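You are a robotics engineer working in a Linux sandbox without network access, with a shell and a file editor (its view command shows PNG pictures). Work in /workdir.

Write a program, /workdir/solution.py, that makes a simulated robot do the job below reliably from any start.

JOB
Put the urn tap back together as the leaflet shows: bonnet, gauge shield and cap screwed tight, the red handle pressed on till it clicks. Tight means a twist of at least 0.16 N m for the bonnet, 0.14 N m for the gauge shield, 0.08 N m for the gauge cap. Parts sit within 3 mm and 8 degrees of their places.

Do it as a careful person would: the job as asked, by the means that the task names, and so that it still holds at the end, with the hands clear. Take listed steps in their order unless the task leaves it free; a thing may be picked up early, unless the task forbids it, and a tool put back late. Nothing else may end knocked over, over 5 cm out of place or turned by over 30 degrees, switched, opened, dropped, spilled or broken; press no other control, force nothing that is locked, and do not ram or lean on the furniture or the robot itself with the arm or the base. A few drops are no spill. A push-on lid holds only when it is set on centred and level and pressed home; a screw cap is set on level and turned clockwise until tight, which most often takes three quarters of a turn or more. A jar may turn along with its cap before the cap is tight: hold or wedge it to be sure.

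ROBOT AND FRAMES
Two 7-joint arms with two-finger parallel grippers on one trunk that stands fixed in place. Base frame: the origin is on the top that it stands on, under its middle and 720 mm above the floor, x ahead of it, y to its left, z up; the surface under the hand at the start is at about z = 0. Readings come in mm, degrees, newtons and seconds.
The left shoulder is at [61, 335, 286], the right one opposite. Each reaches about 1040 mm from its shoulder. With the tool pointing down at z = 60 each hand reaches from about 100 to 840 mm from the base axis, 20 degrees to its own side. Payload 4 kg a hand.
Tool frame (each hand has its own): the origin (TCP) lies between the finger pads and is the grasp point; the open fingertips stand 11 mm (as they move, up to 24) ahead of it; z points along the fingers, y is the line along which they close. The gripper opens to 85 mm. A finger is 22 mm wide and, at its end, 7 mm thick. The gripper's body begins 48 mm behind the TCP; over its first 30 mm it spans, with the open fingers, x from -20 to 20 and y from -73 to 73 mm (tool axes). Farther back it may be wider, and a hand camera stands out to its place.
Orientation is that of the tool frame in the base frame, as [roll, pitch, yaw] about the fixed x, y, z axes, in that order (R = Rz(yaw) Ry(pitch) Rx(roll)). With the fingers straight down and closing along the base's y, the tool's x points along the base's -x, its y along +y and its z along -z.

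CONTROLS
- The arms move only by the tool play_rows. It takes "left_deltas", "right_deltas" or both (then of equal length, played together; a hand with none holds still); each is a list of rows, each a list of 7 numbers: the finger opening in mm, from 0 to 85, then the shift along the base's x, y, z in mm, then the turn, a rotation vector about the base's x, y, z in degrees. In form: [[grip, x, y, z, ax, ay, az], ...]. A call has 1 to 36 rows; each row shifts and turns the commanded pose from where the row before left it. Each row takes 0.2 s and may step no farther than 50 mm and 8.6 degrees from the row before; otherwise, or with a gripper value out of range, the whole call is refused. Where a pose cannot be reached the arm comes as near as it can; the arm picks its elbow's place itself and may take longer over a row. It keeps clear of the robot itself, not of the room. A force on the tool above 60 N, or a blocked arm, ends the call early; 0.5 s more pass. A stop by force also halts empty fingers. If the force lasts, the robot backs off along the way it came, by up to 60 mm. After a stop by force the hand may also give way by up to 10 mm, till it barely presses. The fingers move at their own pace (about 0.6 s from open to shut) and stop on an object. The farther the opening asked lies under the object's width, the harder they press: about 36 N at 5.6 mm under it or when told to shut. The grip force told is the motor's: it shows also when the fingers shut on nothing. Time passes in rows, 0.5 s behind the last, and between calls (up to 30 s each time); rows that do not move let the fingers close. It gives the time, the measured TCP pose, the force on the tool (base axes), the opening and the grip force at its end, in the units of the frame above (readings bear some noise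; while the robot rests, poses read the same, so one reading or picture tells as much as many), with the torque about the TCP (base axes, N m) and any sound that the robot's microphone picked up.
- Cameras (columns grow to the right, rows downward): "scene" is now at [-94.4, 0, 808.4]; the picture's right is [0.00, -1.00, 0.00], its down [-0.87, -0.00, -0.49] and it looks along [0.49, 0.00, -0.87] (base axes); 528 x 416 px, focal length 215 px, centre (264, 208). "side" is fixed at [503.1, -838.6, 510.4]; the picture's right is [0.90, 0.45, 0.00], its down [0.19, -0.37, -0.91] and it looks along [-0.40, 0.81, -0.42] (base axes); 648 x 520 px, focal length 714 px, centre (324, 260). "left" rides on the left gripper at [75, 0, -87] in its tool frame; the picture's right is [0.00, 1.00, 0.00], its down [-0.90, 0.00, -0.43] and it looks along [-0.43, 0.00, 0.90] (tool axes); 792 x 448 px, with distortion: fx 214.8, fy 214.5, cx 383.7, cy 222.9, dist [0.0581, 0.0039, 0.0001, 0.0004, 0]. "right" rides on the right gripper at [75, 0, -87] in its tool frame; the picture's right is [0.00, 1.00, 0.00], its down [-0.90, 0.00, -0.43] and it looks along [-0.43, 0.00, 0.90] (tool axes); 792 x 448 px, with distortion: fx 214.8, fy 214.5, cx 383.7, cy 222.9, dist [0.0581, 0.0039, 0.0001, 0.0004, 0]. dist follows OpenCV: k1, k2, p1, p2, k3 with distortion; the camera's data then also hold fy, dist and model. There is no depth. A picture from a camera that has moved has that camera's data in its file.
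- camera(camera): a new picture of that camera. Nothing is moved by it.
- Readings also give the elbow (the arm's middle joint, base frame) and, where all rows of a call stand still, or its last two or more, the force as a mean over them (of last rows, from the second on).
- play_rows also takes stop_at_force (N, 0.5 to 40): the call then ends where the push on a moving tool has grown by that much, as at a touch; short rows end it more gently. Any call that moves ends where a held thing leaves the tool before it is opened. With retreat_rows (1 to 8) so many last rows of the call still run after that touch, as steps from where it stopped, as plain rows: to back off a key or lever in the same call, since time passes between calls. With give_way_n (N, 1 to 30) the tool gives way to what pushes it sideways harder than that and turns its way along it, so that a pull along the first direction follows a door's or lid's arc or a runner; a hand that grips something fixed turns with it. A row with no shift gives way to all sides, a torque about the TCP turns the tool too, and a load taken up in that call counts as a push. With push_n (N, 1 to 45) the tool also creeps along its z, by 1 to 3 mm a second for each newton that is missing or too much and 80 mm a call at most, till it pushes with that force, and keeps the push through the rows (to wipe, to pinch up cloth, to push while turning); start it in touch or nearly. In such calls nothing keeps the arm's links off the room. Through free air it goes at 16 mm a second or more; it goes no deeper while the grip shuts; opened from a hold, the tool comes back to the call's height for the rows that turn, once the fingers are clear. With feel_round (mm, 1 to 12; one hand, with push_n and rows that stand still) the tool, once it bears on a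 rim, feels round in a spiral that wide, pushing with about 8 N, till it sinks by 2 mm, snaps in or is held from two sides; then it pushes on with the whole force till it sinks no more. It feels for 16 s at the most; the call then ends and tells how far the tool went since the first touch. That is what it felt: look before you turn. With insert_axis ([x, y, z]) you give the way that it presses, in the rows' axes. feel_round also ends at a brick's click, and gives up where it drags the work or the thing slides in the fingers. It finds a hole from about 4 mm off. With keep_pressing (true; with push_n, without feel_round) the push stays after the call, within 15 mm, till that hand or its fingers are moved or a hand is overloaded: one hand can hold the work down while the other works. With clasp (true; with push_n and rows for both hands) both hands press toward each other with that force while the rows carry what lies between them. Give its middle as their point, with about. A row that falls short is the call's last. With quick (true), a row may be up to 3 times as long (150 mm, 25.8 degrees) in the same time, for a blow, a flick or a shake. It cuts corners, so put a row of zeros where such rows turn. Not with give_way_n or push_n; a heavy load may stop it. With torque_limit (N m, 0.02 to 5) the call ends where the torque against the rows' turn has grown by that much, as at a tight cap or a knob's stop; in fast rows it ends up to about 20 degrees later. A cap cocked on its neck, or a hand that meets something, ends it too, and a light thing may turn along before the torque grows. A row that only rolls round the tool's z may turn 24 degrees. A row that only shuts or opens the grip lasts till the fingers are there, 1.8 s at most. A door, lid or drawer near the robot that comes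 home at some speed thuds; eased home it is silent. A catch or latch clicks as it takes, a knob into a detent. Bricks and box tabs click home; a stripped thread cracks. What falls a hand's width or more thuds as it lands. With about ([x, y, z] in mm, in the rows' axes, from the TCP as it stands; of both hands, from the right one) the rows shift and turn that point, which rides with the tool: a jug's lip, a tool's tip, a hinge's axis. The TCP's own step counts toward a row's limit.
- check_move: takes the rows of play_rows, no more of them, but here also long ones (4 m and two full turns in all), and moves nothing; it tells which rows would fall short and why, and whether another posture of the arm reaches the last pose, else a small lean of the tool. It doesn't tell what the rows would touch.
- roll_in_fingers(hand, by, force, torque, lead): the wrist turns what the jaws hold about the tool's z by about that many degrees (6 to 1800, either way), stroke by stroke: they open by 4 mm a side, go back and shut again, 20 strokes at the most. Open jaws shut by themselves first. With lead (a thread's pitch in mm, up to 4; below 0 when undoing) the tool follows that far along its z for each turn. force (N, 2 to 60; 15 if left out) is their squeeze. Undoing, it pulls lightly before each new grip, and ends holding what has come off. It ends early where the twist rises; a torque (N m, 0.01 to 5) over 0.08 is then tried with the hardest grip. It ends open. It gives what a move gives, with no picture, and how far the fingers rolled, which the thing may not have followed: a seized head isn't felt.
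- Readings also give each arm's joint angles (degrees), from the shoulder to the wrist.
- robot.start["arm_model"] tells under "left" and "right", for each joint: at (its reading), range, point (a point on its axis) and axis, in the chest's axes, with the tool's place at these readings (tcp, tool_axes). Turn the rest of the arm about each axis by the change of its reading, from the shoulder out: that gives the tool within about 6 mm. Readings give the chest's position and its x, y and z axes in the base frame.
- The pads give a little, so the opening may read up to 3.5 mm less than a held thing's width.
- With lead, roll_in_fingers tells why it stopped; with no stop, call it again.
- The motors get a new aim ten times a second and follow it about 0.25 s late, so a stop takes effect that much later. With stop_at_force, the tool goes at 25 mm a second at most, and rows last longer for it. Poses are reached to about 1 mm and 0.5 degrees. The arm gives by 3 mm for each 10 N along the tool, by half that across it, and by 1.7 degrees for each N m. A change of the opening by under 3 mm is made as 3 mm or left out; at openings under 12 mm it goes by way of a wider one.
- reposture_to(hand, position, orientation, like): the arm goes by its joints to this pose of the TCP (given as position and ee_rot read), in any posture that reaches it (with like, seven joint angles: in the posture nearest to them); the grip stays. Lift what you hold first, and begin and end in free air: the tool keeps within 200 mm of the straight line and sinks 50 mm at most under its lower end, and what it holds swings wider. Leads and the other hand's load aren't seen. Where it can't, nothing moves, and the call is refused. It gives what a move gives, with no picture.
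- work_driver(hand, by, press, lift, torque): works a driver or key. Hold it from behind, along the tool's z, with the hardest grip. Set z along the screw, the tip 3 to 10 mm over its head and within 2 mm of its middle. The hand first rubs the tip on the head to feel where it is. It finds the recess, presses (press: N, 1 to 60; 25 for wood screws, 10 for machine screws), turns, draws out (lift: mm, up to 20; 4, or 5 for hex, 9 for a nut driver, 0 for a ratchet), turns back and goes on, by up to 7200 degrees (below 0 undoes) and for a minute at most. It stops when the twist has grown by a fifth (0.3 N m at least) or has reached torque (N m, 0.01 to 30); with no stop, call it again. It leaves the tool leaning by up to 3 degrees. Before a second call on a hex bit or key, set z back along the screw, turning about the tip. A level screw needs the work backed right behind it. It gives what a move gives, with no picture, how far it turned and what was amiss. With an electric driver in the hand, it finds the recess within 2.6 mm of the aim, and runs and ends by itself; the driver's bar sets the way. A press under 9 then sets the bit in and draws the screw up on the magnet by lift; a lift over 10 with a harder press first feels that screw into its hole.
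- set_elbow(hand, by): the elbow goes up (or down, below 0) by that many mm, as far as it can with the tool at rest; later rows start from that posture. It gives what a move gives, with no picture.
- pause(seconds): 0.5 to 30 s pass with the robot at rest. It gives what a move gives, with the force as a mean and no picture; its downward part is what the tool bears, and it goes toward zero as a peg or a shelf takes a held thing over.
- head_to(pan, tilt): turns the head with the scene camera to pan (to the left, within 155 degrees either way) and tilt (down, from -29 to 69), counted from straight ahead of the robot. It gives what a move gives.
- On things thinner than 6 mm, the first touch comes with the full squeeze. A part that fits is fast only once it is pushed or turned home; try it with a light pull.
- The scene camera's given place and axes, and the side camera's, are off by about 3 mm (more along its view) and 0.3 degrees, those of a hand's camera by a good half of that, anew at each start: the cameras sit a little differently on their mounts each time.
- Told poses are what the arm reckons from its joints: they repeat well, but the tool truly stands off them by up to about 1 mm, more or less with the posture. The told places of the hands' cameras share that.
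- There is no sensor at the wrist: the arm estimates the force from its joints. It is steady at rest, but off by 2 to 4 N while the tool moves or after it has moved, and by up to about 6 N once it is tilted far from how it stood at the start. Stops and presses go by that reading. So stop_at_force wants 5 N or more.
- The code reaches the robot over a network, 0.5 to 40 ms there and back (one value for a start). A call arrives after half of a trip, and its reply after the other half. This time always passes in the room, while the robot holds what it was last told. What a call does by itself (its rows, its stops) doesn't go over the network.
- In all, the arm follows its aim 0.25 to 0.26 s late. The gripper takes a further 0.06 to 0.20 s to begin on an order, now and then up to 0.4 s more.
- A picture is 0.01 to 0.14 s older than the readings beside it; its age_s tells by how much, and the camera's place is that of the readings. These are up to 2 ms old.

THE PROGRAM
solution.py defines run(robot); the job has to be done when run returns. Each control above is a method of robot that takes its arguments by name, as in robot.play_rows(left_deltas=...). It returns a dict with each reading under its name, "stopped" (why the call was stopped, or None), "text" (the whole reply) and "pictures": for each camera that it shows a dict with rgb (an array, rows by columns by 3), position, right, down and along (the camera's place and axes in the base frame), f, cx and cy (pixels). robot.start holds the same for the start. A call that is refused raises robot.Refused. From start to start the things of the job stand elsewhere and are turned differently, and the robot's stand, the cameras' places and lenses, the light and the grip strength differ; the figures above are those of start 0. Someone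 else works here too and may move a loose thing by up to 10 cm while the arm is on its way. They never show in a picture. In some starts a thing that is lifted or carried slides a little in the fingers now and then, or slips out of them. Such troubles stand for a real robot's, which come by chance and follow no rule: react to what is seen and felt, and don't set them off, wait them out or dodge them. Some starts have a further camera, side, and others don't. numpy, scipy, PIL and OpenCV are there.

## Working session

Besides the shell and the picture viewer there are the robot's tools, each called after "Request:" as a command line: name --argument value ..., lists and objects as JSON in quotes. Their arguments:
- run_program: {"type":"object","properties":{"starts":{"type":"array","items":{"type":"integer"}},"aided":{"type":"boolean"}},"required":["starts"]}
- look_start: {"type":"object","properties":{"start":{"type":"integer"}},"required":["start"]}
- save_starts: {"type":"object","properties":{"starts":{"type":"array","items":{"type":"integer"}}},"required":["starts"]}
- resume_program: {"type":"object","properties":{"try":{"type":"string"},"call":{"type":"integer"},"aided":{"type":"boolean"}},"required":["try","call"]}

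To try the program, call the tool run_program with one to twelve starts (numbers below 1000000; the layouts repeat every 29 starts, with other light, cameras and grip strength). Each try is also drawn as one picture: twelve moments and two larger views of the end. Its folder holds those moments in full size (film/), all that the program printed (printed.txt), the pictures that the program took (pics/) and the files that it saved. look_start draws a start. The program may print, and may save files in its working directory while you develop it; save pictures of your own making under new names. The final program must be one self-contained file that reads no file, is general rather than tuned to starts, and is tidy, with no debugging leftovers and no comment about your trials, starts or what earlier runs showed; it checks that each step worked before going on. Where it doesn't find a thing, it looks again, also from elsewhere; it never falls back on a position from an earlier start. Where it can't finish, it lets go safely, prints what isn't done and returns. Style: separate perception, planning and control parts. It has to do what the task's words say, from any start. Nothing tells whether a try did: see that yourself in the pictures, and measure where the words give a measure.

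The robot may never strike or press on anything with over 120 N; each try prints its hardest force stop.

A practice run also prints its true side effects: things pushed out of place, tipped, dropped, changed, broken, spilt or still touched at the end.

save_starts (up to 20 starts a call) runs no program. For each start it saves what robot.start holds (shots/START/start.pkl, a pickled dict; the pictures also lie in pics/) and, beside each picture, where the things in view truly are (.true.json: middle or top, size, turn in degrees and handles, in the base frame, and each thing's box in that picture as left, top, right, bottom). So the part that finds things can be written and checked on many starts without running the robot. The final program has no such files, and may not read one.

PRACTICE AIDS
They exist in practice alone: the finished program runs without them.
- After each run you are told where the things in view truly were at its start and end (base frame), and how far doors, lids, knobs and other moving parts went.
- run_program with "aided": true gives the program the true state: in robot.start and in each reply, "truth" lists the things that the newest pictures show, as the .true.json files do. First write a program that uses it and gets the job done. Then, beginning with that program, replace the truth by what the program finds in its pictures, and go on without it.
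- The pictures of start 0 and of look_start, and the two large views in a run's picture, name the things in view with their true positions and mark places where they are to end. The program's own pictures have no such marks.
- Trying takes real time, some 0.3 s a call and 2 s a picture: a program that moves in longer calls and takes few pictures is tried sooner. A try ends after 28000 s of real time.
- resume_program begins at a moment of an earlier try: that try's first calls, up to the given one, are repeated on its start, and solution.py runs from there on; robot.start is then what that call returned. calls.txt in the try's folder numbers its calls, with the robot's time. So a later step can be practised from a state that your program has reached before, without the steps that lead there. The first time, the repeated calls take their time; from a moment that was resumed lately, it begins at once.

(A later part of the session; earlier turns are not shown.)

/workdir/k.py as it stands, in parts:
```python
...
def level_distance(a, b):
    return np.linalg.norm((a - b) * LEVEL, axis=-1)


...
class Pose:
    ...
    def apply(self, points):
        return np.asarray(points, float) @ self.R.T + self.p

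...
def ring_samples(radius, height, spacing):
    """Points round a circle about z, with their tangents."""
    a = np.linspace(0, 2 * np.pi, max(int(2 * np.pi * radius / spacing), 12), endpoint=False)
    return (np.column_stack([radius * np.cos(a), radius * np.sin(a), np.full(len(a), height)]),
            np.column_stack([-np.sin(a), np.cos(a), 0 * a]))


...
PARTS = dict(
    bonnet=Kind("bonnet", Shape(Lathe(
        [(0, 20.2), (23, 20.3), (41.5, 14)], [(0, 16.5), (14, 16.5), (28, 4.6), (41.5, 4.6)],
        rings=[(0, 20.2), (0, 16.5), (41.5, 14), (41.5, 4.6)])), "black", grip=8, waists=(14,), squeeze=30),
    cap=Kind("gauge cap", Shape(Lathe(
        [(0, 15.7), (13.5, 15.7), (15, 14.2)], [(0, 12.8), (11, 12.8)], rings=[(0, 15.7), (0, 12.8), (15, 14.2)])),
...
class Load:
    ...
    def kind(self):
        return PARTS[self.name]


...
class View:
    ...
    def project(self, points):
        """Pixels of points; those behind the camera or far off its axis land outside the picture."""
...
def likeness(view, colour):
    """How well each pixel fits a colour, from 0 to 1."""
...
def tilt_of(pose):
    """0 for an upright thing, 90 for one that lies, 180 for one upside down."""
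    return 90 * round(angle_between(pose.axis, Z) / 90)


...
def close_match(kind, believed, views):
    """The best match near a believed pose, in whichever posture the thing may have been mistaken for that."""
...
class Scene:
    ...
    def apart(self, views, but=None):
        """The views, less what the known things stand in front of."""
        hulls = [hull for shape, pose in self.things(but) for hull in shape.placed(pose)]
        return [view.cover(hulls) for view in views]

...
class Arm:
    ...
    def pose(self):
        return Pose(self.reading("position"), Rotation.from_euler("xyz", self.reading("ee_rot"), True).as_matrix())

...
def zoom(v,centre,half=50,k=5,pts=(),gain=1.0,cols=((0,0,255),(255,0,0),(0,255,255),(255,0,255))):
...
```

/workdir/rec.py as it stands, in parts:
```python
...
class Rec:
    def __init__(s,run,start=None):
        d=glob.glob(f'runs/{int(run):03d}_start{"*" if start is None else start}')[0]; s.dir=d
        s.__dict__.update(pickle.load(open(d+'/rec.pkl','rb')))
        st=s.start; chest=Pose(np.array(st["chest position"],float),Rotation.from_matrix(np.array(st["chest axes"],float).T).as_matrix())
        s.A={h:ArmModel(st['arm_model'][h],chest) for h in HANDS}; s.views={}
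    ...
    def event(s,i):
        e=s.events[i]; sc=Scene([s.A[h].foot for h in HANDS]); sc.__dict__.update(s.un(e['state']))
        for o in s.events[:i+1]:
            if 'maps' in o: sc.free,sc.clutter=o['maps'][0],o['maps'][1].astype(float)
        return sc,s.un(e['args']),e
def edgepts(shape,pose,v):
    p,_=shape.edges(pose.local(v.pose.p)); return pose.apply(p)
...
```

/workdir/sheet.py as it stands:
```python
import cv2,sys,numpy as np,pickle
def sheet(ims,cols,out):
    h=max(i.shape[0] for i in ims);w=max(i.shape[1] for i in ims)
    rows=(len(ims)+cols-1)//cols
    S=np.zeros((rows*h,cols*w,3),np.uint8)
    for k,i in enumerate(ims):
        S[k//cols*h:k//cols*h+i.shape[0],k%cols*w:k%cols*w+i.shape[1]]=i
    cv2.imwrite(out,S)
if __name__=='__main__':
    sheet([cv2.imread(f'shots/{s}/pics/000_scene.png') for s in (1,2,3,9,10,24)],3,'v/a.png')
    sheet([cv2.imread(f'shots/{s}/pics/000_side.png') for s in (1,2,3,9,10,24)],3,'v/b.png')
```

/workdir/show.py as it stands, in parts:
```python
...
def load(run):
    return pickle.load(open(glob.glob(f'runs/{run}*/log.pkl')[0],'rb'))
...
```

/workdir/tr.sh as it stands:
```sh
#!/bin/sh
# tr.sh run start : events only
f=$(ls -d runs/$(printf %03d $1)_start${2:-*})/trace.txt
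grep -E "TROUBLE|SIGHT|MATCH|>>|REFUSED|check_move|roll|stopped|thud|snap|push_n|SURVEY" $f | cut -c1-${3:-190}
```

```bash
cd /workdir; sh tr.sh 37 6 200 | head -90
```

```text
  6 1091.2 >> survey 
 41 1136.8 E0 SURVEY 8.6s tap (array([229.2,  59.9,  -0. ]), np.float64(-90.7)) block [269.1 194.8   0. ]
 41 1136.8 >> inspect 
 48 1159.4 MATCH score 0.82 col 0.79 off [ 0.6 -0.2  4.9] | [229.   -8.2  91.2] tilt 1 yaw -91 TRUE [229.0, -9.0, 92.0] tilt 8 (n48)
 48 1159.4 E1 SIGHT_FITTED 0.2s seal False | [229.   -8.2  91.2] tilt 1 yaw -91 TRUE [229.0, -9.0, 92.0] tilt 8 (n48)
 59 1184.1 MATCH score 0.74 col 0.56 off [ 0.9 -0.9  5.9] | [229.3  -8.9  92.2] tilt 1 yaw -91 TRUE [229.0, -9.0, 92.0] tilt 8 (n59)
 59 1184.1 E2 SIGHT_FITTED 0.2s seal False | [229.3  -8.9  92.2] tilt 1 yaw -91 TRUE [229.0, -9.0, 92.0] tilt 8 (n59)
 59 1184.1 >> assemble =================== seal
 62 1187.7 >> take left cost 2.6 lean 0
 63 1187.7 MATCH score 0.92 col 0.96 off [-0.   0.4 -4.3] | [229.2  -8.5  87.9] tilt 1 yaw -91 TRUE [229.0, -9.0, 92.0] tilt 8 (n63)
 63 1187.7 E3 SIGHT 0.1s seal [229.2  -8.5  87.9] tilt 1 yaw -91 TRUE [229.0, -9.0, 92.0] tilt 8 (n63)
 63 1187.7 !! TROUBLE in assemble no hand can get at it
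 63 1187.7 >> recover 
 64 1190.9 >> inspect 
 71 1197.4 MATCH score 0.71 col 0.85 off [ 0.6 -0.4  4.6] | [229.1  -8.4  90.9] tilt 0 yaw -91 TRUE [229.0, -9.0, 92.0] tilt 8 (n71)
 71 1197.4 E4 SIGHT_FITTED 0.2s seal False | [229.1  -8.4  90.9] tilt 0 yaw -91 TRUE [229.0, -9.0, 92.0] tilt 8 (n71)
 78 1206.0 MATCH score 0.67 col 0.86 off [ 1.6 -0.2  4.1] | [230.1  -8.1  90.4] tilt 1 yaw -91 TRUE [229.0, -9.0, 92.0] tilt 8 (n78)
 78 1206.0 E5 SIGHT_FITTED 0.2s seal False | [230.1  -8.1  90.4] tilt 1 yaw -91 TRUE [229.0, -9.0, 92.0] tilt 8 (n78)
 78 1206.0 >> assemble =================== seal
 78 1206.0 !! TROUBLE in assemble no hand can get at it
 78 1206.0 >> recover 
 79 1210.0 >> inspect 
 85 1215.0 MATCH score 0.65 col 0.87 off [ 1.2 -0.5  5. ] | [229.7  -8.4  91.3] tilt 1 yaw -91 TRUE [229.0, -9.0, 92.0] tilt 8 (n85)
 85 1215.0 E6 SIGHT_FITTED 0.2s seal False | [229.7  -8.4  91.3] tilt 1 yaw -91 TRUE [229.0, -9.0, 92.0] tilt 8 (n85)
 91 1225.3 MATCH score 0.78 col 0.87 off [ 1.3 -1.2  4.3] | [229.7  -9.3  90.6] tilt 1 yaw -91 TRUE [229.0, -9.0, 92.0] tilt 8 (n91)
 91 1225.3 E7 SIGHT_FITTED 0.2s seal False | [229.7  -9.3  90.6] tilt 1 yaw -91 TRUE [229.0, -9.0, 92.0] tilt 8 (n91)
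 91 1225.3 >> assemble =================== seal
 98 1249.8 >> take right cost 9.6 lean 61
 99 1249.8 MATCH score 0.74 col 0.66 off [ 5.2 -2.3  6.7] | [234.9 -11.7  97.3] tilt 2 yaw -91 TRUE [229.0, -9.0, 92.0] tilt 8 (n99)
 99 1249.8 E8 SIGHT 0.1s seal [234.9 -11.7  97.3] tilt 2 yaw -91 TRUE [229.0, -9.0, 92.0] tilt 8 (n99)
106 1268.2 >> take left cost 1.2 lean 0
107 1268.2 MATCH score 0.62 col 0.77 off [-5.5  3.9  7.1] | [229.5  -7.6 104.5] tilt 1 yaw -91 TRUE [229.0, -9.0, 92.0] tilt 8 (n107)
107 1268.2 E9 SIGHT 0.1s seal [229.5  -7.6 104.5] tilt 1 yaw -91 TRUE [229.0, -9.0, 92.0] tilt 8 (n107)
110 1270.6 >> take left cost 0.8 lean 0
111 1270.6 MATCH score 0.65 col 0.83 off [-0.3 -1.2 -2.9] | [229.1  -8.9 101.6] tilt 2 yaw -91 TRUE [229.0, -9.0, 92.0] tilt 8 (n111)
111 1270.6 E10 SIGHT 0.1s seal [229.1  -8.9 101.6] tilt 2 yaw -91 TRUE [229.0, -9.0, 92.0] tilt 8 (n111)
113 1272.8 MATCH score 0.56 col 0.49 off [ 0.4 -0.  -1.2] | [229.6  -9.  100.3] tilt 2 yaw -91 TRUE [229.0, -9.0, 92.0] tilt 8 (n113)
113 1272.8 E11 SIGHT 0.2s seal [229.6  -9.  100.3] tilt 2 yaw -91 TRUE [229.0, -9.0, 92.0] tilt 8 (n113)
117 1276.7 >> take left cost 1.0 lean 0
118 1276.7 MATCH score 0.67 col 0.82 off [-0.2  0.4  1.1] | [229.5  -8.5 101.4] tilt 2 yaw -91 TRUE [229.0, -9.0, 92.0] tilt 8 (n118)
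118 1276.7 E12 SIGHT 0.1s seal [229.5  -8.5 101.4] tilt 2 yaw -91 TRUE [229.0, -9.0, 92.0] tilt 8 (n118)
120 1278.7 MATCH score 0.60 col 0.57 off [-0.  -0.3 -1.6] | [229.4  -8.7  99.8] tilt 2 yaw -91 TRUE [229.0, -9.0, 92.0] tilt 8 (n120)
120 1278.7 E13 SIGHT 0.2s seal [229.4  -8.7  99.8] tilt 2 yaw -91 TRUE [229.0, -9.0, 92.0] tilt 8 (n120)
123 1284.5 !! TROUBLE in take the fingers did not close on it
123 1284.5 !! TROUBLE in assemble the fingers did not close on it
123 1284.5 >> recover 
125 1286.9 >> inspect 
131 1291.9 MATCH score 0.71 col 0.60 off [ 1.1 -0.7  6.3] | [229.6  -8.7  92.6] tilt 1 yaw -91 TRUE [229.0, -9.0, 92.0] tilt 8 (n131)
131 1291.9 E14 SIGHT_FITTED 0.2s seal False | [229.6  -8.7  92.6] tilt 1 yaw -91 TRUE [229.0, -9.0, 92.0] tilt 8 (n131)
137 1299.4 MATCH score 0.74 col 0.72 off [ 0.9 -0.9  4.9] | [229.3  -8.9  91.2] tilt 0 yaw -91 TRUE [229.0, -9.0, 92.0] tilt 8 (n137)
137 1299.4 E15 SIGHT_FITTED 0.2s seal False | [229.3  -8.9  91.2] tilt 0 yaw -91 TRUE [229.0, -9.0, 92.0] tilt 8 (n137)
137 1299.4 >> assemble =================== seal
137 1299.4 !! TROUBLE in assemble no hand can get at it
137 1299.4 >> recover 
138 1303.3 >> inspect 
143 1307.2 MATCH score 0.78 col 0.74 off [ 1.1 -1.3  4.5] | [229.5  -9.3  90.8] tilt 1 yaw -91 TRUE [229.0, -9.0, 92.0] tilt 8 (n143)
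143 1307.2 E16 SIGHT_FITTED 0.2s seal False | [229.5  -9.3  90.8] tilt 1 yaw -91 TRUE [229.0, -9.0, 92.0] tilt 8 (n143)
148 1316.8 MATCH score 0.68 col 0.86 off [ 1.5 -0.6  4.9] | [230.   -8.5  91.2] tilt 0 yaw -91 TRUE [229.0, -9.0, 92.0] tilt 8 (n148)
148 1316.8 E17 SIGHT_FITTED 0.2s seal False | [230.   -8.5  91.2] tilt 0 yaw -91 TRUE [229.0, -9.0, 92.0] tilt 8 (n148)
148 1316.8 >> assemble =================== seal
148 1316.8 !! TROUBLE in assemble no hand can get at it
148 1316.8 >> recover 
149 1320.9 >> inspect 
155 1325.9 MATCH score 0.71 col 0.85 off [ 1.6 -0.5  4.7] | [230.   -8.4  91. ] tilt 1 yaw -91 TRUE [229.0, -9.0, 92.0] tilt 8 (n155)
155 1325.9 E18 SIGHT_FITTED 0.2s seal False | [230.   -8.4  91. ] tilt 1 yaw -91 TRUE [229.0, -9.0, 92.0] tilt 8 (n155)
161 1336.2 MATCH score 0.79 col 0.84 off [ 1.2 -1.1  4.3] | [229.6  -9.1  90.6] tilt 1 yaw -91 TRUE [229.0, -9.0, 92.0] tilt 8 (n161)
161 1336.2 E19 SIGHT_FITTED 0.2s seal False | [229.6  -9.1  90.6] tilt 1 yaw -91 TRUE [229.0, -9.0, 92.0] tilt 8 (n161)
161 1336.2 >> assemble =================== seal
161 1336.2 !! TROUBLE in assemble no hand can get at it
161 1336.2 >> recover 
162 1340.2 >> inspect 
167 1344.1 MATCH score 0.80 col 0.86 off [ 1.3 -1.1  4.7] | [229.7  -9.1  91. ] tilt 2 yaw -91 TRUE [229.0, -9.0, 92.0] tilt 8 (n167)
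167 1344.1 E20 SIGHT_FITTED 0.2s seal False | [229.7  -9.1  91. ] tilt 2 yaw -91 TRUE [229.0, -9.0, 92.0] tilt 8 (n167)
172 1353.7 MATCH score 0.71 col 0.90 off [ 1.3 -0.6  4.8] | [229.8  -8.5  91.1] tilt 1 yaw -91 TRUE [229.0, -9.0, 92.0] tilt 8 (n172)
172 1353.7 E21 SIGHT_FITTED 0.2s seal False | [229.8  -8.5  91.1] tilt 1 yaw -91 TRUE [229.0, -9.0, 92.0] tilt 8 (n172)
172 1353.7 >> assemble =================== seal
172 1353.7 !! TROUBLE in assemble no hand can get at it
172 1353.7 >> recover 
173 1357.6 >> inspect 
180 1364.1 MATCH score 0.75 col 0.88 off [ 1.3 -0.5  4.9] | [229.8  -8.4  91.2] tilt 1 yaw -91 TRUE [229.0, -9.0, 92.0] tilt 8 (n180)
180 1364.1 E22 SIGHT_FITTED 0.2s seal False | [229.8  -8.4  91.2] tilt 1 yaw -91 TRUE [229.0, -9.0, 92.0] tilt 8 (n180)
187 1375.8 MATCH score 0.83 col 0.86 off [ 1.2 -1.1  4.9] | [229.6  -9.1  91.2] tilt 1 yaw -91 TRUE [229.0, -9.0, 92.0] tilt 8 (n187)
187 1375.8 E23 SIGHT_FITTED 0.2s seal False | [229.6  -9.1  91.2] tilt 1 yaw -91 TRUE [229.0, -9.0, 92.0] tilt 8 (n187)
187 1375.8 >> assemble =================== seal
187 1375.8 !! TROUBLE in assemble no hand can get at it
187 1375.8 >> recover 
188 1379.9 >> inspect 
193 1383.8 MATCH score 0.74 col 0.85 off [ 1.3 -1.1  4.3] | [229.7  -9.1  90.6] tilt 1 yaw -91 TRUE [229.0, -9.0, 92.0] tilt 8 (n193)
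193 1383.8 E24 SIGHT_FITTED 0.2s seal False | [229.7  -9.1  90.6] tilt 1 yaw -91 TRUE [229.0, -9.0, 92.0] tilt 8 (n193)
198 1393.4 MATCH score 0.65 col 0.90 off [ 1.1 -0.5  5.3] | [229.6  -8.5  91.6] tilt 2 yaw -91 TRUE [229.0, -9.0, 92.0] tilt 8 (n198)
```

```bash
cd /workdir && sed -n '/=== tube/,$p' runs/037_start6/trace.txt | grep -E "TROUBLE|SIGHT |MATCH|>> (take|set|low|survey|assem)|SURVEY|^      (tube|shield|cap)" | cut -c1-170 | awk 'NR<=45 || (NR>70 && NR<125)'; sed -n '/=== cap/,$p' runs/037_start6/trace.txt | grep -vE "PIC" | cut -c1-200 | sed -n 1,14p
```

```text
216 1416.8 >> assemble =================== tube
220 1431.3 >> take left cost 3.9 lean 50
221 1431.3 E29 SIGHT 0.1s tube [251.  313.1   7. ] tilt 90 yaw 51 TRUE [319.0, -138.0, 50.0] tilt 0 (n221)
223 1433.5 >> take left cost 3.8 lean 50
224 1433.5 E30 SIGHT 0.1s tube [249.2 312.3   7. ] tilt 90 yaw 51 TRUE [319.0, -138.0, 50.0] tilt 0 (n224)
226 1435.4 E31 SIGHT 0.1s tube [250.6 304.7   6.9] tilt 90 yaw 51 TRUE [319.0, -138.0, 50.0] tilt 0 (n226)
229 1439.0 >> take left cost 3.8 lean 50
230 1439.0 E32 SIGHT 0.1s tube [240.7 304.4   6.9] tilt 90 yaw 50 TRUE [319.0, -138.0, 50.0] tilt 0 (n230)
232 1441.3 >> take left cost 3.8 lean 50
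233 1441.3 E33 SIGHT 0.1s tube [235.  298.9   6.9] tilt 90 yaw 50 TRUE [319.0, -138.0, 50.0] tilt 0 (n233)
235 1443.5 >> take left cost 3.8 lean 50
236 1443.5 E34 SIGHT 0.1s tube [230.  293.    6.8] tilt 90 yaw 50 TRUE [319.0, -138.0, 50.0] tilt 0 (n236)
238 1445.8 >> take left cost 3.8 lean 50
239 1445.8 E35 SIGHT 0.1s tube [225.6 287.7   6.8] tilt 90 yaw 49 TRUE [319.0, -138.0, 50.0] tilt 0 (n239)
241 1448.1 >> take left cost 3.8 lean 50
242 1448.1 E36 SIGHT 0.1s tube [223.2 285.6   6.9] tilt 90 yaw 50 TRUE [319.0, -138.0, 50.0] tilt 0 (n242)
244 1449.9 E37 SIGHT 0.1s tube [228.6 277.1   6.8] tilt 90 yaw 51 TRUE [319.0, -138.0, 50.0] tilt 0 (n244)
244 1449.9 !! TROUBLE in assemble it could not be got into a good grip
246 1451.9 >> assemble =================== tube
249 1455.2 >> take left cost 3.9 lean 50
250 1455.2 E38 SIGHT 0.1s tube [225.3 286.    7. ] tilt 90 yaw 50 TRUE [319.0, -138.0, 50.0] tilt 0 (n250)
252 1457.5 >> take left cost 3.8 lean 50
253 1457.5 E39 SIGHT 0.1s tube [224.9 284.3   6.9] tilt 90 yaw 50 TRUE [319.0, -138.0, 50.0] tilt 0 (n253)
255 1459.3 E40 SIGHT 0.1s tube [225.6 273.5   6.9] tilt 90 yaw 51 TRUE [319.0, -138.0, 50.0] tilt 0 (n255)
258 1463.0 >> take left cost 3.9 lean 50
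259 1463.0 E41 SIGHT 0.1s tube [227.3 283.1   7. ] tilt 90 yaw 52 TRUE [319.0, -138.0, 50.0] tilt 0 (n259)
261 1465.2 >> take left cost 3.8 lean 50
262 1465.2 E42 SIGHT 0.1s tube [234.2 286.9   6.8] tilt 90 yaw 48 TRUE [319.0, -138.0, 50.0] tilt 0 (n262)
264 1467.6 >> take left cost 3.8 lean 50
265 1467.6 E43 SIGHT 0.1s tube [227.4 292.7   6.7] tilt 90 yaw 52 TRUE [319.0, -138.0, 50.0] tilt 0 (n265)
267 1469.9 >> take left cost 3.8 lean 50
268 1469.9 E44 SIGHT 0.1s tube [232.4 282.8   6.9] tilt 90 yaw 50 TRUE [319.0, -138.0, 50.0] tilt 0 (n268)
270 1472.2 >> take left cost 3.8 lean 50
271 1472.2 E45 SIGHT 0.1s tube [228.8 288.2   6.9] tilt 90 yaw 46 TRUE [319.0, -138.0, 50.0] tilt 0 (n271)
271 1472.2 !! TROUBLE in assemble it could not be got into a good grip
273 1474.2 >> assemble =================== tube
276 1478.0 >> take left cost 3.8 lean 50
277 1478.0 E46 SIGHT 0.1s tube [221.2 290.7   6.9] tilt 90 yaw 49 TRUE [319.0, -138.0, 50.0] tilt 0 (n277)
279 1480.3 >> take left cost 3.8 lean 50
280 1480.3 E47 SIGHT 0.1s tube [226.  284.    6.9] tilt 90 yaw 52 TRUE [319.0, -138.0, 50.0] tilt 0 (n280)
282 1482.5 >> take left cost 3.8 lean 50
283 1482.5 E48 SIGHT 0.8s tube [ 314.9 -191.7    6.6] tilt 90 yaw 86 TRUE [319.0, -138.0, 50.0] tilt 0 (n283)
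287 1496.2 >> take left cost 9.5 lean 10
288 1496.2 E49 SIGHT 0.8s tube [  96.1 -288.5   50. ] tilt 0 yaw 0 TRUE [319.0, -138.0, 50.0] tilt 0 (n288)
290 1496.2 !! TROUBLE in assemble no hand can get at it
355 1588.4 MATCH score 0.26 col 0.71 off [-2.8  5.9 12. ] | [225.3  -1.8 142.1] tilt 0 yaw -91 TRUE [255.0, 321.0, 14.0] tilt 93 (n355)
355 1588.4 E61 SIGHT 0.2s shield none
355 1588.4 >> survey 
390 1634.2 E62 SURVEY 6.9s tap (array([229.2,  59.9,  -0. ]), np.float64(-90.7)) block [268.9 194.7   0.2]
      cap [ 213.2 -194.4    7.6] tilt 0 yaw -0 TRUE [213.0, -195.0, 8.0] tilt 0 (n390)
      shield [254.4 319.9  13.9] tilt 93 yaw 49 TRUE [255.0, 321.0, 14.0] tilt 93 (n390)
394 1651.5 >> take left cost 3.8 lean 50
395 1651.5 E63 SIGHT 0.1s shield [251.7 316.5  13.8] tilt 93 yaw 50 TRUE [255.0, 321.0, 14.0] tilt 93 (n395)
397 1655.3 >> take left cost 3.8 lean 50
398 1655.3 E64 SIGHT 0.1s shield [253.4 319.7  14.1] tilt 93 yaw 51 TRUE [255.0, 321.0, 14.0] tilt 93 (n398)
400 1657.2 E65 SIGHT 0.2s shield [253.8 320.   14.2] tilt 93 yaw 51 TRUE [255.0, 321.0, 14.0] tilt 93 (n400)
403 1662.6 >> take left cost 3.8 lean 50
404 1662.6 E66 SIGHT 0.1s shield [252.7 318.3  13.8] tilt 93 yaw 51 TRUE [255.0, 321.0, 14.0] tilt 93 (n404)
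406 1664.5 E67 SIGHT 0.2s shield [252.6 318.1  13.8] tilt 93 yaw 51 TRUE [255.0, 321.0, 14.0] tilt 93 (n406)
411 1672.0 >> set_down 
425 1692.5 >> take left cost 0.6 lean 0
426 1692.5 E70 SIGHT 0.1s shield [409.5 310.6  47. ] tilt 0 yaw 21 TRUE [410.0, 311.0, 48.0] tilt 0 (n426)
428 1694.5 E71 SIGHT 0.1s shield [409.5 310.7  46.9] tilt 0 yaw 21 TRUE [410.0, 311.0, 48.0] tilt 0 (n428)
437 1709.4 >> lower 
470 1844.9 MATCH score 0.72 col 0.80 off [0.8 0.2 0. ] | [229.7  -8.4 129.9] tilt 0 yaw -90 TRUE [229.0, -9.0, 130.0] tilt 0 (n470)
470 1844.9 >> assemble =================== cap
474 1854.2 >> take left cost 0.7 lean 0
475 1854.2 E77 SIGHT 0.3s cap [ 213.1 -194.7    7.2] tilt 0 yaw -0 TRUE [213.0, -195.0, 8.0] tilt 0 (n475)
477 1856.7 E78 SIGHT 1.1s cap [ 215.9 -203.6   15.4] tilt 90 yaw -67 TRUE [213.0, -195.0, 8.0] tilt 0 (n477)
485 1882.3 >> take right cost 7.6 lean 42
486 1882.3 E79 SIGHT 1.0s cap none
486 1882.3 >> survey 
522 1928.5 E80 SURVEY 5.1s tap (array([229.1,  59.3,  -0.3]), np.float64(-90.5)) block [268.8 194.9   0.2]
      cap [ 335.4 -394.7    7.4] tilt 0 yaw 0 TRUE [213.0, -195.0, 8.0] tilt 0 (n522)
526 1942.7 >> take right cost 4.0 lean 1
527 1942.7 E81 SIGHT 0.3s cap [ 337.3 -398.9    7.7] tilt 180 yaw -180 TRUE [213.0, -195.0, 8.0] tilt 0 (n527)
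529 1945.7 >> take right cost 9.0 lean 1
530 1945.7 E82 SIGHT 0.3s cap [ 338.4 -399.2    7.7] tilt 180 yaw -0 TRUE [213.0, -195.0, 8.0] tilt 0 (n530)
532 1952.0 E83 SIGHT 0.4s cap [ 333.  -394.5    7.9] tilt 180 yaw -180 TRUE [213.0, -195.0, 8.0] tilt 0 (n532)
536 1961.5 >> take right cost 9.0 lean 1
537 1961.5 E84 SIGHT 0.4s cap [ 338.  -399.3    7.7] tilt 180 yaw 0 TRUE [213.0, -195.0, 8.0] tilt 0 (n537)
539 1964.6 >> take right cost 8.9 lean 1
540 1964.6 E85 SIGHT 0.3s cap [ 338.4 -399.4    7.7] tilt 180 yaw 180 TRUE [213.0, -195.0, 8.0] tilt 0 (n540)
542 1971.0 E86 SIGHT 0.3s cap [ 332.5 -394.5    8.2] tilt 180 yaw 0 TRUE [213.0, -195.0, 8.0] tilt 0 (n542)
546 1980.6 >> take right cost 9.0 lean 1
547 1980.6 E87 SIGHT 0.3s cap [ 338.1 -399.3    7.7] tilt 180 yaw 180 TRUE [213.0, -195.0, 8.0] tilt 0 (n547)
547 1980.6 !! TROUBLE in assemble it could not be got into a good grip
548 1981.7 >> assemble =================== cap
550 1984.8 >> take right cost 8.9 lean 1
551 1984.8 E88 SIGHT 0.4s cap [ 338.5 -399.4    7.7] tilt 180 yaw -0 TRUE [213.0, -195.0, 8.0] tilt 0 (n551)
553 1991.2 E89 SIGHT 0.3s cap [ 332.6 -394.4    8.1] tilt 180 yaw 180 TRUE [213.0, -195.0, 8.0] tilt 0 (n553)
557 2000.8 >> take right cost 9.0 lean 1
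558 2000.8 E90 SIGHT 0.3s cap [ 338.2 -399.3    7.7] tilt 180 yaw -0 TRUE [213.0, -195.0, 8.0] tilt 0 (n558)
560 2003.7 >> take right cost 8.9 lean 1
561 2003.7 E91 SIGHT 0.4s cap [ 338.3 -399.2    7.7] tilt 180 yaw 180 TRUE [213.0, -195.0, 8.0] tilt 0 (n561)
563 2010.1 E92 SIGHT 0.3s cap [ 332.6 -394.1    8.1] tilt 180 yaw -0 TRUE [213.0, -195.0, 8.0] tilt 0 (n563)
567 2019.8 >> take right cost 9.1 lean 1
568 2019.8 E93 SIGHT 0.4s cap [ 338.3 -399.1    7.7] tilt 180 yaw 180 TRUE [213.0, -195.0, 8.0] tilt 0 (n568)
570 2023.0 >> take right cost 8.9 lean 1
470 1844.9 >> assemble =================== cap
471 1847.0 l play (1, array([0., 0., 0.]))  -> [301.4 -28.  302.7] F [ 0.5 -1.  -1.4] w 45.6 0.1 q [16, 31, -66, 85, 28, 82, 114]   
473 1850.5 l play (15, array([-107.2,  -93.7,    0. ]))  -> [ 194.3 -122.2  302.7] F [-0.3 -2.  -0.6] w 45.6 0.0 q [53, 26, -32, 77, 14, 80, -10]   
474 1854.2 l play (16, array([   0. ,    0. , -215.3]))  -> [ 194.5 -121.7   86.4] F [ 0.2 -1.   0.1] w 45.6 0.0 q [56, 40, -27, 98, 23, 48, -19]   
474 1854.2 >> take left cost 0.7 lean 0
475 1854.2 E77 SIGHT 0.3s cap [ 213.1 -194.7    7.2] tilt 0 yaw -0 TRUE [213.0, -195.0, 8.0] tilt 0 (n475)
476 1856.7 l play (8, array([ 19.3, -72.7, -15.4]))  -> [ 213.5 -194.3   70.8] F [ 1.6 -0.4 -0.6] w 45.6 0.0 q [60, 49, -25, 82, 24, 54, -16]   
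477 1856.7 E78 SIGHT 1.1s cap [ 215.9 -203.6   15.4] tilt 90 yaw -67 TRUE [213.0, -195.0, 8.0] tilt 0 (n477)
479 1863.2 l play (18, array([  4.4,   3.9, 258.7]))  -> [ 217.4 -190.8  330.8] F [ 0.8 -1.4 -0.7] w 45.6 0.0 q [60, 36, -29, 56, 17, 92, -9]   
480 1871.1 l play (36, array([189.3, 783.1,   0. ]))  -> [406.8 592.6 330. ] F [ 0.  -1.6 -0.1] w 45.6 0.0 q [-32, 17, 8, 82, -2, 81, 2]   
481 1872.8 l play (6, array([-105.7,   81.7,    0. ]))  -> [300.8 674.1 329.6] F [0.6 1.  0.3] w 45.6 0.0 q [-44, 15, 16, 85, -4, 81, 4]   
482 1874.0 r play (1, array([0., 0., 0.]))  -> [ 300.8 -674.5  329.6] F [1.4 0.7 2.3] w 40.3 0.1 q [-41, 15, 19, 85, -5, 80, 5]   
484 1878.5 r play (20, array([-33.3, 407.2,   0. ]))  -> [ 267.2 -266.7  330.4] F [1.1 2.3 2.5] w 40.3 0.1 q [-31, 11, -17, 106, -21, 98, 125]   
485 1882.3 r play (16, array([   0. ,    0. , -223.2]))  -> [ 268.  -267.   106.2] F [2.8 1.8 0. ] w 40.3 0.2 q [-28, 37, -16, 124, -19, 56, 136]   
```

```bash
cd /workdir && cat > t63.py <<'E'
from rec import *
import k as K
rows=[]
for d in sorted(glob.glob('runs/03[2-7]_start*/rec.pkl')):
    run,s=int(d[5:8]),int(d.split('start')[1].split('/')[0]); 
    try: R=Rec(run,s)
    except KeyError:
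        R=Rec.__new__(Rec); R.__dict__.update(pickle.load(open(d,'rb'))); R.A=Rec(34,6).A; R.views={}
    for i,e in enumerate(R.events):
        if e['what']!='sight': continue
        sc,(name,views),e=R.event(i); kind=PARTS[name]; b=sc.loose.pop(name)
        if b.p[2]>50 or name=='tube' and level_distance(b.p,sc.block.p)<30: continue
        m=close_match(kind,b,sc.apart(views[-1:])); t=e['truth'].get(kind.label)
        if not t: continue
        err=np.linalg.norm(m.pose.apply(kind.middle)-t['centre']); errb=np.linalg.norm(b.apply(kind.middle)-t['centre'])
        rows.append((run,s,i,name,len(views),m.score,m.colour,m.edges,err,errb,tilt_of(m.pose),t['tilt']))
pickle.dump(rows,open('v/sights.pkl','wb'))
for n in PARTS:
    for good in (True,False):
        r=[x for x in rows if x[3]==n and (x[9]<12)==good]
        if r:
            print(n,'true ' if good else 'FALSE',len(r),'score',np.percentile([x[5] for x in r],[0,10,50,90,100]),'col',np.percentile([x[6] for x in r],[0,10,50,100]),'edges',np.percentile([x[7] for x in r],[0,50]))
            if good: 
                for x in r:
                    if x[5]<0.5 or x[6]<0.4 or x[8]>3: print('      ',x[:5],np.array(x[5:]))
E
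python3 t63.py
```

```text
bonnet true  33 score [0.03 0.76 0.93 1.03 1.03] col [0.45 0.48 0.86 0.94] edges [ 97. 171.]
       (33, 2, 30, 'bonnet', 2) [  0.03   0.49 107.     8.48   0.86   0.     0.  ]
bonnet FALSE 1 score [0.05 0.05 0.05 0.05 0.05] col [0. 0. 0. 0.] edges [97. 97.]
cap true  11 score [0.72 0.86 0.94 1.03 1.03] col [0.18 0.23 0.92 1.  ] edges [ 74. 131.]
       (37, 6, 78, 'cap', 2) [  0.86   0.23 131.     0.76   0.9    0.     0.  ]
       (37, 6, 79, 'cap', 1) [  0.94   0.18 134.     2.56  11.72   0.     0.  ]
cap FALSE 101 score [0.4  0.46 0.52 0.61 0.63] col [0.26 0.45 0.63 0.88] edges [137. 171.]
cup true  37 score [0.65 0.89 0.95 1.03 1.03] col [0.76 0.88 0.91 0.96] edges [ 80. 135.]
handle true  51 score [0.48 0.68 0.8  0.89 0.94] col [0.84 0.89 0.94 0.99] edges [ 71. 197.]
       (32, 0, 30, 'handle', 2) [ 0.87  0.98 71.    3.07  2.24 90.   99.  ]
       (33, 0, 29, 'handle', 1) [  0.75   0.94 154.     3.22   0.2   90.    99.  ]
       (34, 6, 57, 'handle', 1) [  0.7    0.98 170.     4.57   4.28  90.    88.  ]
       (34, 6, 58, 'handle', 2) [  0.48   0.99 169.     3.76   4.57  90.    88.  ]
handle FALSE 1 score [0.14 0.14 0.14 0.14 0.14] col [0.03 0.03 0.03 0.03] edges [147. 147.]
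seal true  18 score [0.87 0.9  0.97 1.03 1.03] col [0.82 0.86 0.91 0.96] edges [ 95.  128.5]
stem true  36 score [0.39 0.59 0.7  0.9  0.92] col [0.55 0.65 0.81 0.97] edges [ 58. 139.]
       (34, 2, 12, 'stem', 1) [  0.39   0.92 117.     0.43   2.25   0.     0.  ]
tube true  18 score [0.43 0.45 0.61 0.84 0.89] col [0.26 0.29 0.54 0.82] edges [ 90.  165.5]
       (34, 6, 104, 'tube', 2) [  0.44   0.28 246.     0.54   0.47   0.     0.  ]
       (34, 6, 119, 'tube', 2) [  0.48   0.3  246.     0.41   0.83   0.     0.  ]
       (34, 6, 135, 'tube', 2) [  0.46   0.3  246.     0.8    1.34   0.     0.  ]
       (34, 6, 151, 'tube', 2) [  0.48   0.3  245.     0.72   1.01   0.     0.  ]
       (34, 6, 167, 'tube', 2) [  0.45   0.3  241.     0.16   0.2    0.     0.  ]
       (34, 6, 183, 'tube', 2) [  0.45   0.32 244.     0.74   0.56   0.     0.  ]
       (34, 6, 199, 'tube', 2) [  0.48   0.33 242.     0.93   0.95   0.     0.  ]
       (34, 6, 212, 'tube', 2) [  0.43   0.26 246.     0.62   0.93   0.     0.  ]
       (34, 6, 228, 'tube', 2) [  0.49   0.36 245.     0.72   1.08   0.     0.  ]
tube FALSE 21 score [0.05 0.3  0.41 0.46 0.57] col [0.05 0.41 0.64 0.83] edges [245. 246.]
shield true  28 score [0.53 0.56 0.73 0.8  0.83] col [0.5  0.52 0.78 0.92] edges [105. 381.]
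       (37, 6, 63, 'shield', 1) [  0.56   0.79 385.     5.54   1.31  90.    93.  ]
       (37, 6, 65, 'shield', 2) [  0.57   0.83 346.     3.44   2.01  90.    93.  ]
       (37, 6, 66, 'shield', 1) [  0.72   0.79 383.     3.54   1.55  90.    93.  ]
       (37, 6, 67, 'shield', 2) [  0.54   0.84 344.     3.52   3.54  90.    93.  ]
shield FALSE 9 score [0.35 0.43 0.49 0.59 0.61] col [0.86 0.87 0.89 0.9 ] edges [275. 388.]
spring true  33 score [0.57 0.71 0.81 0.98 1.03] col [0.53 0.58 0.79 0.97] edges [ 91. 108.]
spring FALSE 1 score [0.03 0.03 0.03 0.03 0.03] col [0. 0. 0. 0.] edges [108. 108.]
```

```bash
cd /workdir && python3 - <<'E'
import re
s=open('rec.py').read()
s=s.replace("        st=s.start; chest","        if 'arm_model' not in s.start: s.start=pickle.load(open(glob.glob('runs/034_start'+d.split('start')[1])[0]+'/rec.pkl','rb'))['start']\n        st=s.start; chest")
open('rec.py','w').write(s)
E
cat > t64.py <<'E'
from rec import *
ims=[]
for run,s,i in ((37,6,77),(37,6,78),(37,6,79),(37,6,81),(37,6,83),(33,2,30),(37,6,30),(37,6,36),(34,6,104),(37,6,48),(37,6,49),(34,6,58)):
    R=Rec(run,s); sc,(name,views),e=R.event(i); kind=PARTS[name]; b=sc.loose.pop(name); v=sc.apart(views[-1:])[0]
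    m=close_match(kind,b,[v]); 
    half=45 if not kind.long else 90
    im=zoom(v,m.pose.apply(kind.middle),half,155/half,pts=[edgepts(kind.shape,m.pose,v)[::4]])
    cv2.putText(im,f'{run} {i} {name} {m.score:.2f} {m.colour:.2f}',(3,14),0,0.5,(255,255,255)); ims.append(im)
    if name=='cap':
        likeness(v,'yellow'); px=np.round(v.project(m.pose.apply(ring_samples(9,15 if i<80 else 5,3)[0]))).astype(int); print(i,v.cache['tints'][px[:,1],px[:,0]].mean(0),v.rgb[px[:,1],px[:,0]].mean(0))
cv2.imwrite('v/a.png',np.vstack([np.hstack(ims[i:i+4]) for i in (0,4,8)]))
E
python3 t64.py
```

```text
77 [ 0.27 -0.79  0.22] [211.83 169.72  61.44]
78 [ 0.18 -0.07  0.52] [241.33 212.39 159.72]
79 [ 0.19 -0.11  0.44] [221.22 204.22 152.78]
81 [ 0.23 -0.36  0.41] [202.33 179.72 101.22]
83 [ 0.28 -1.24  0.26] [191.28 162.17  33.28]
```

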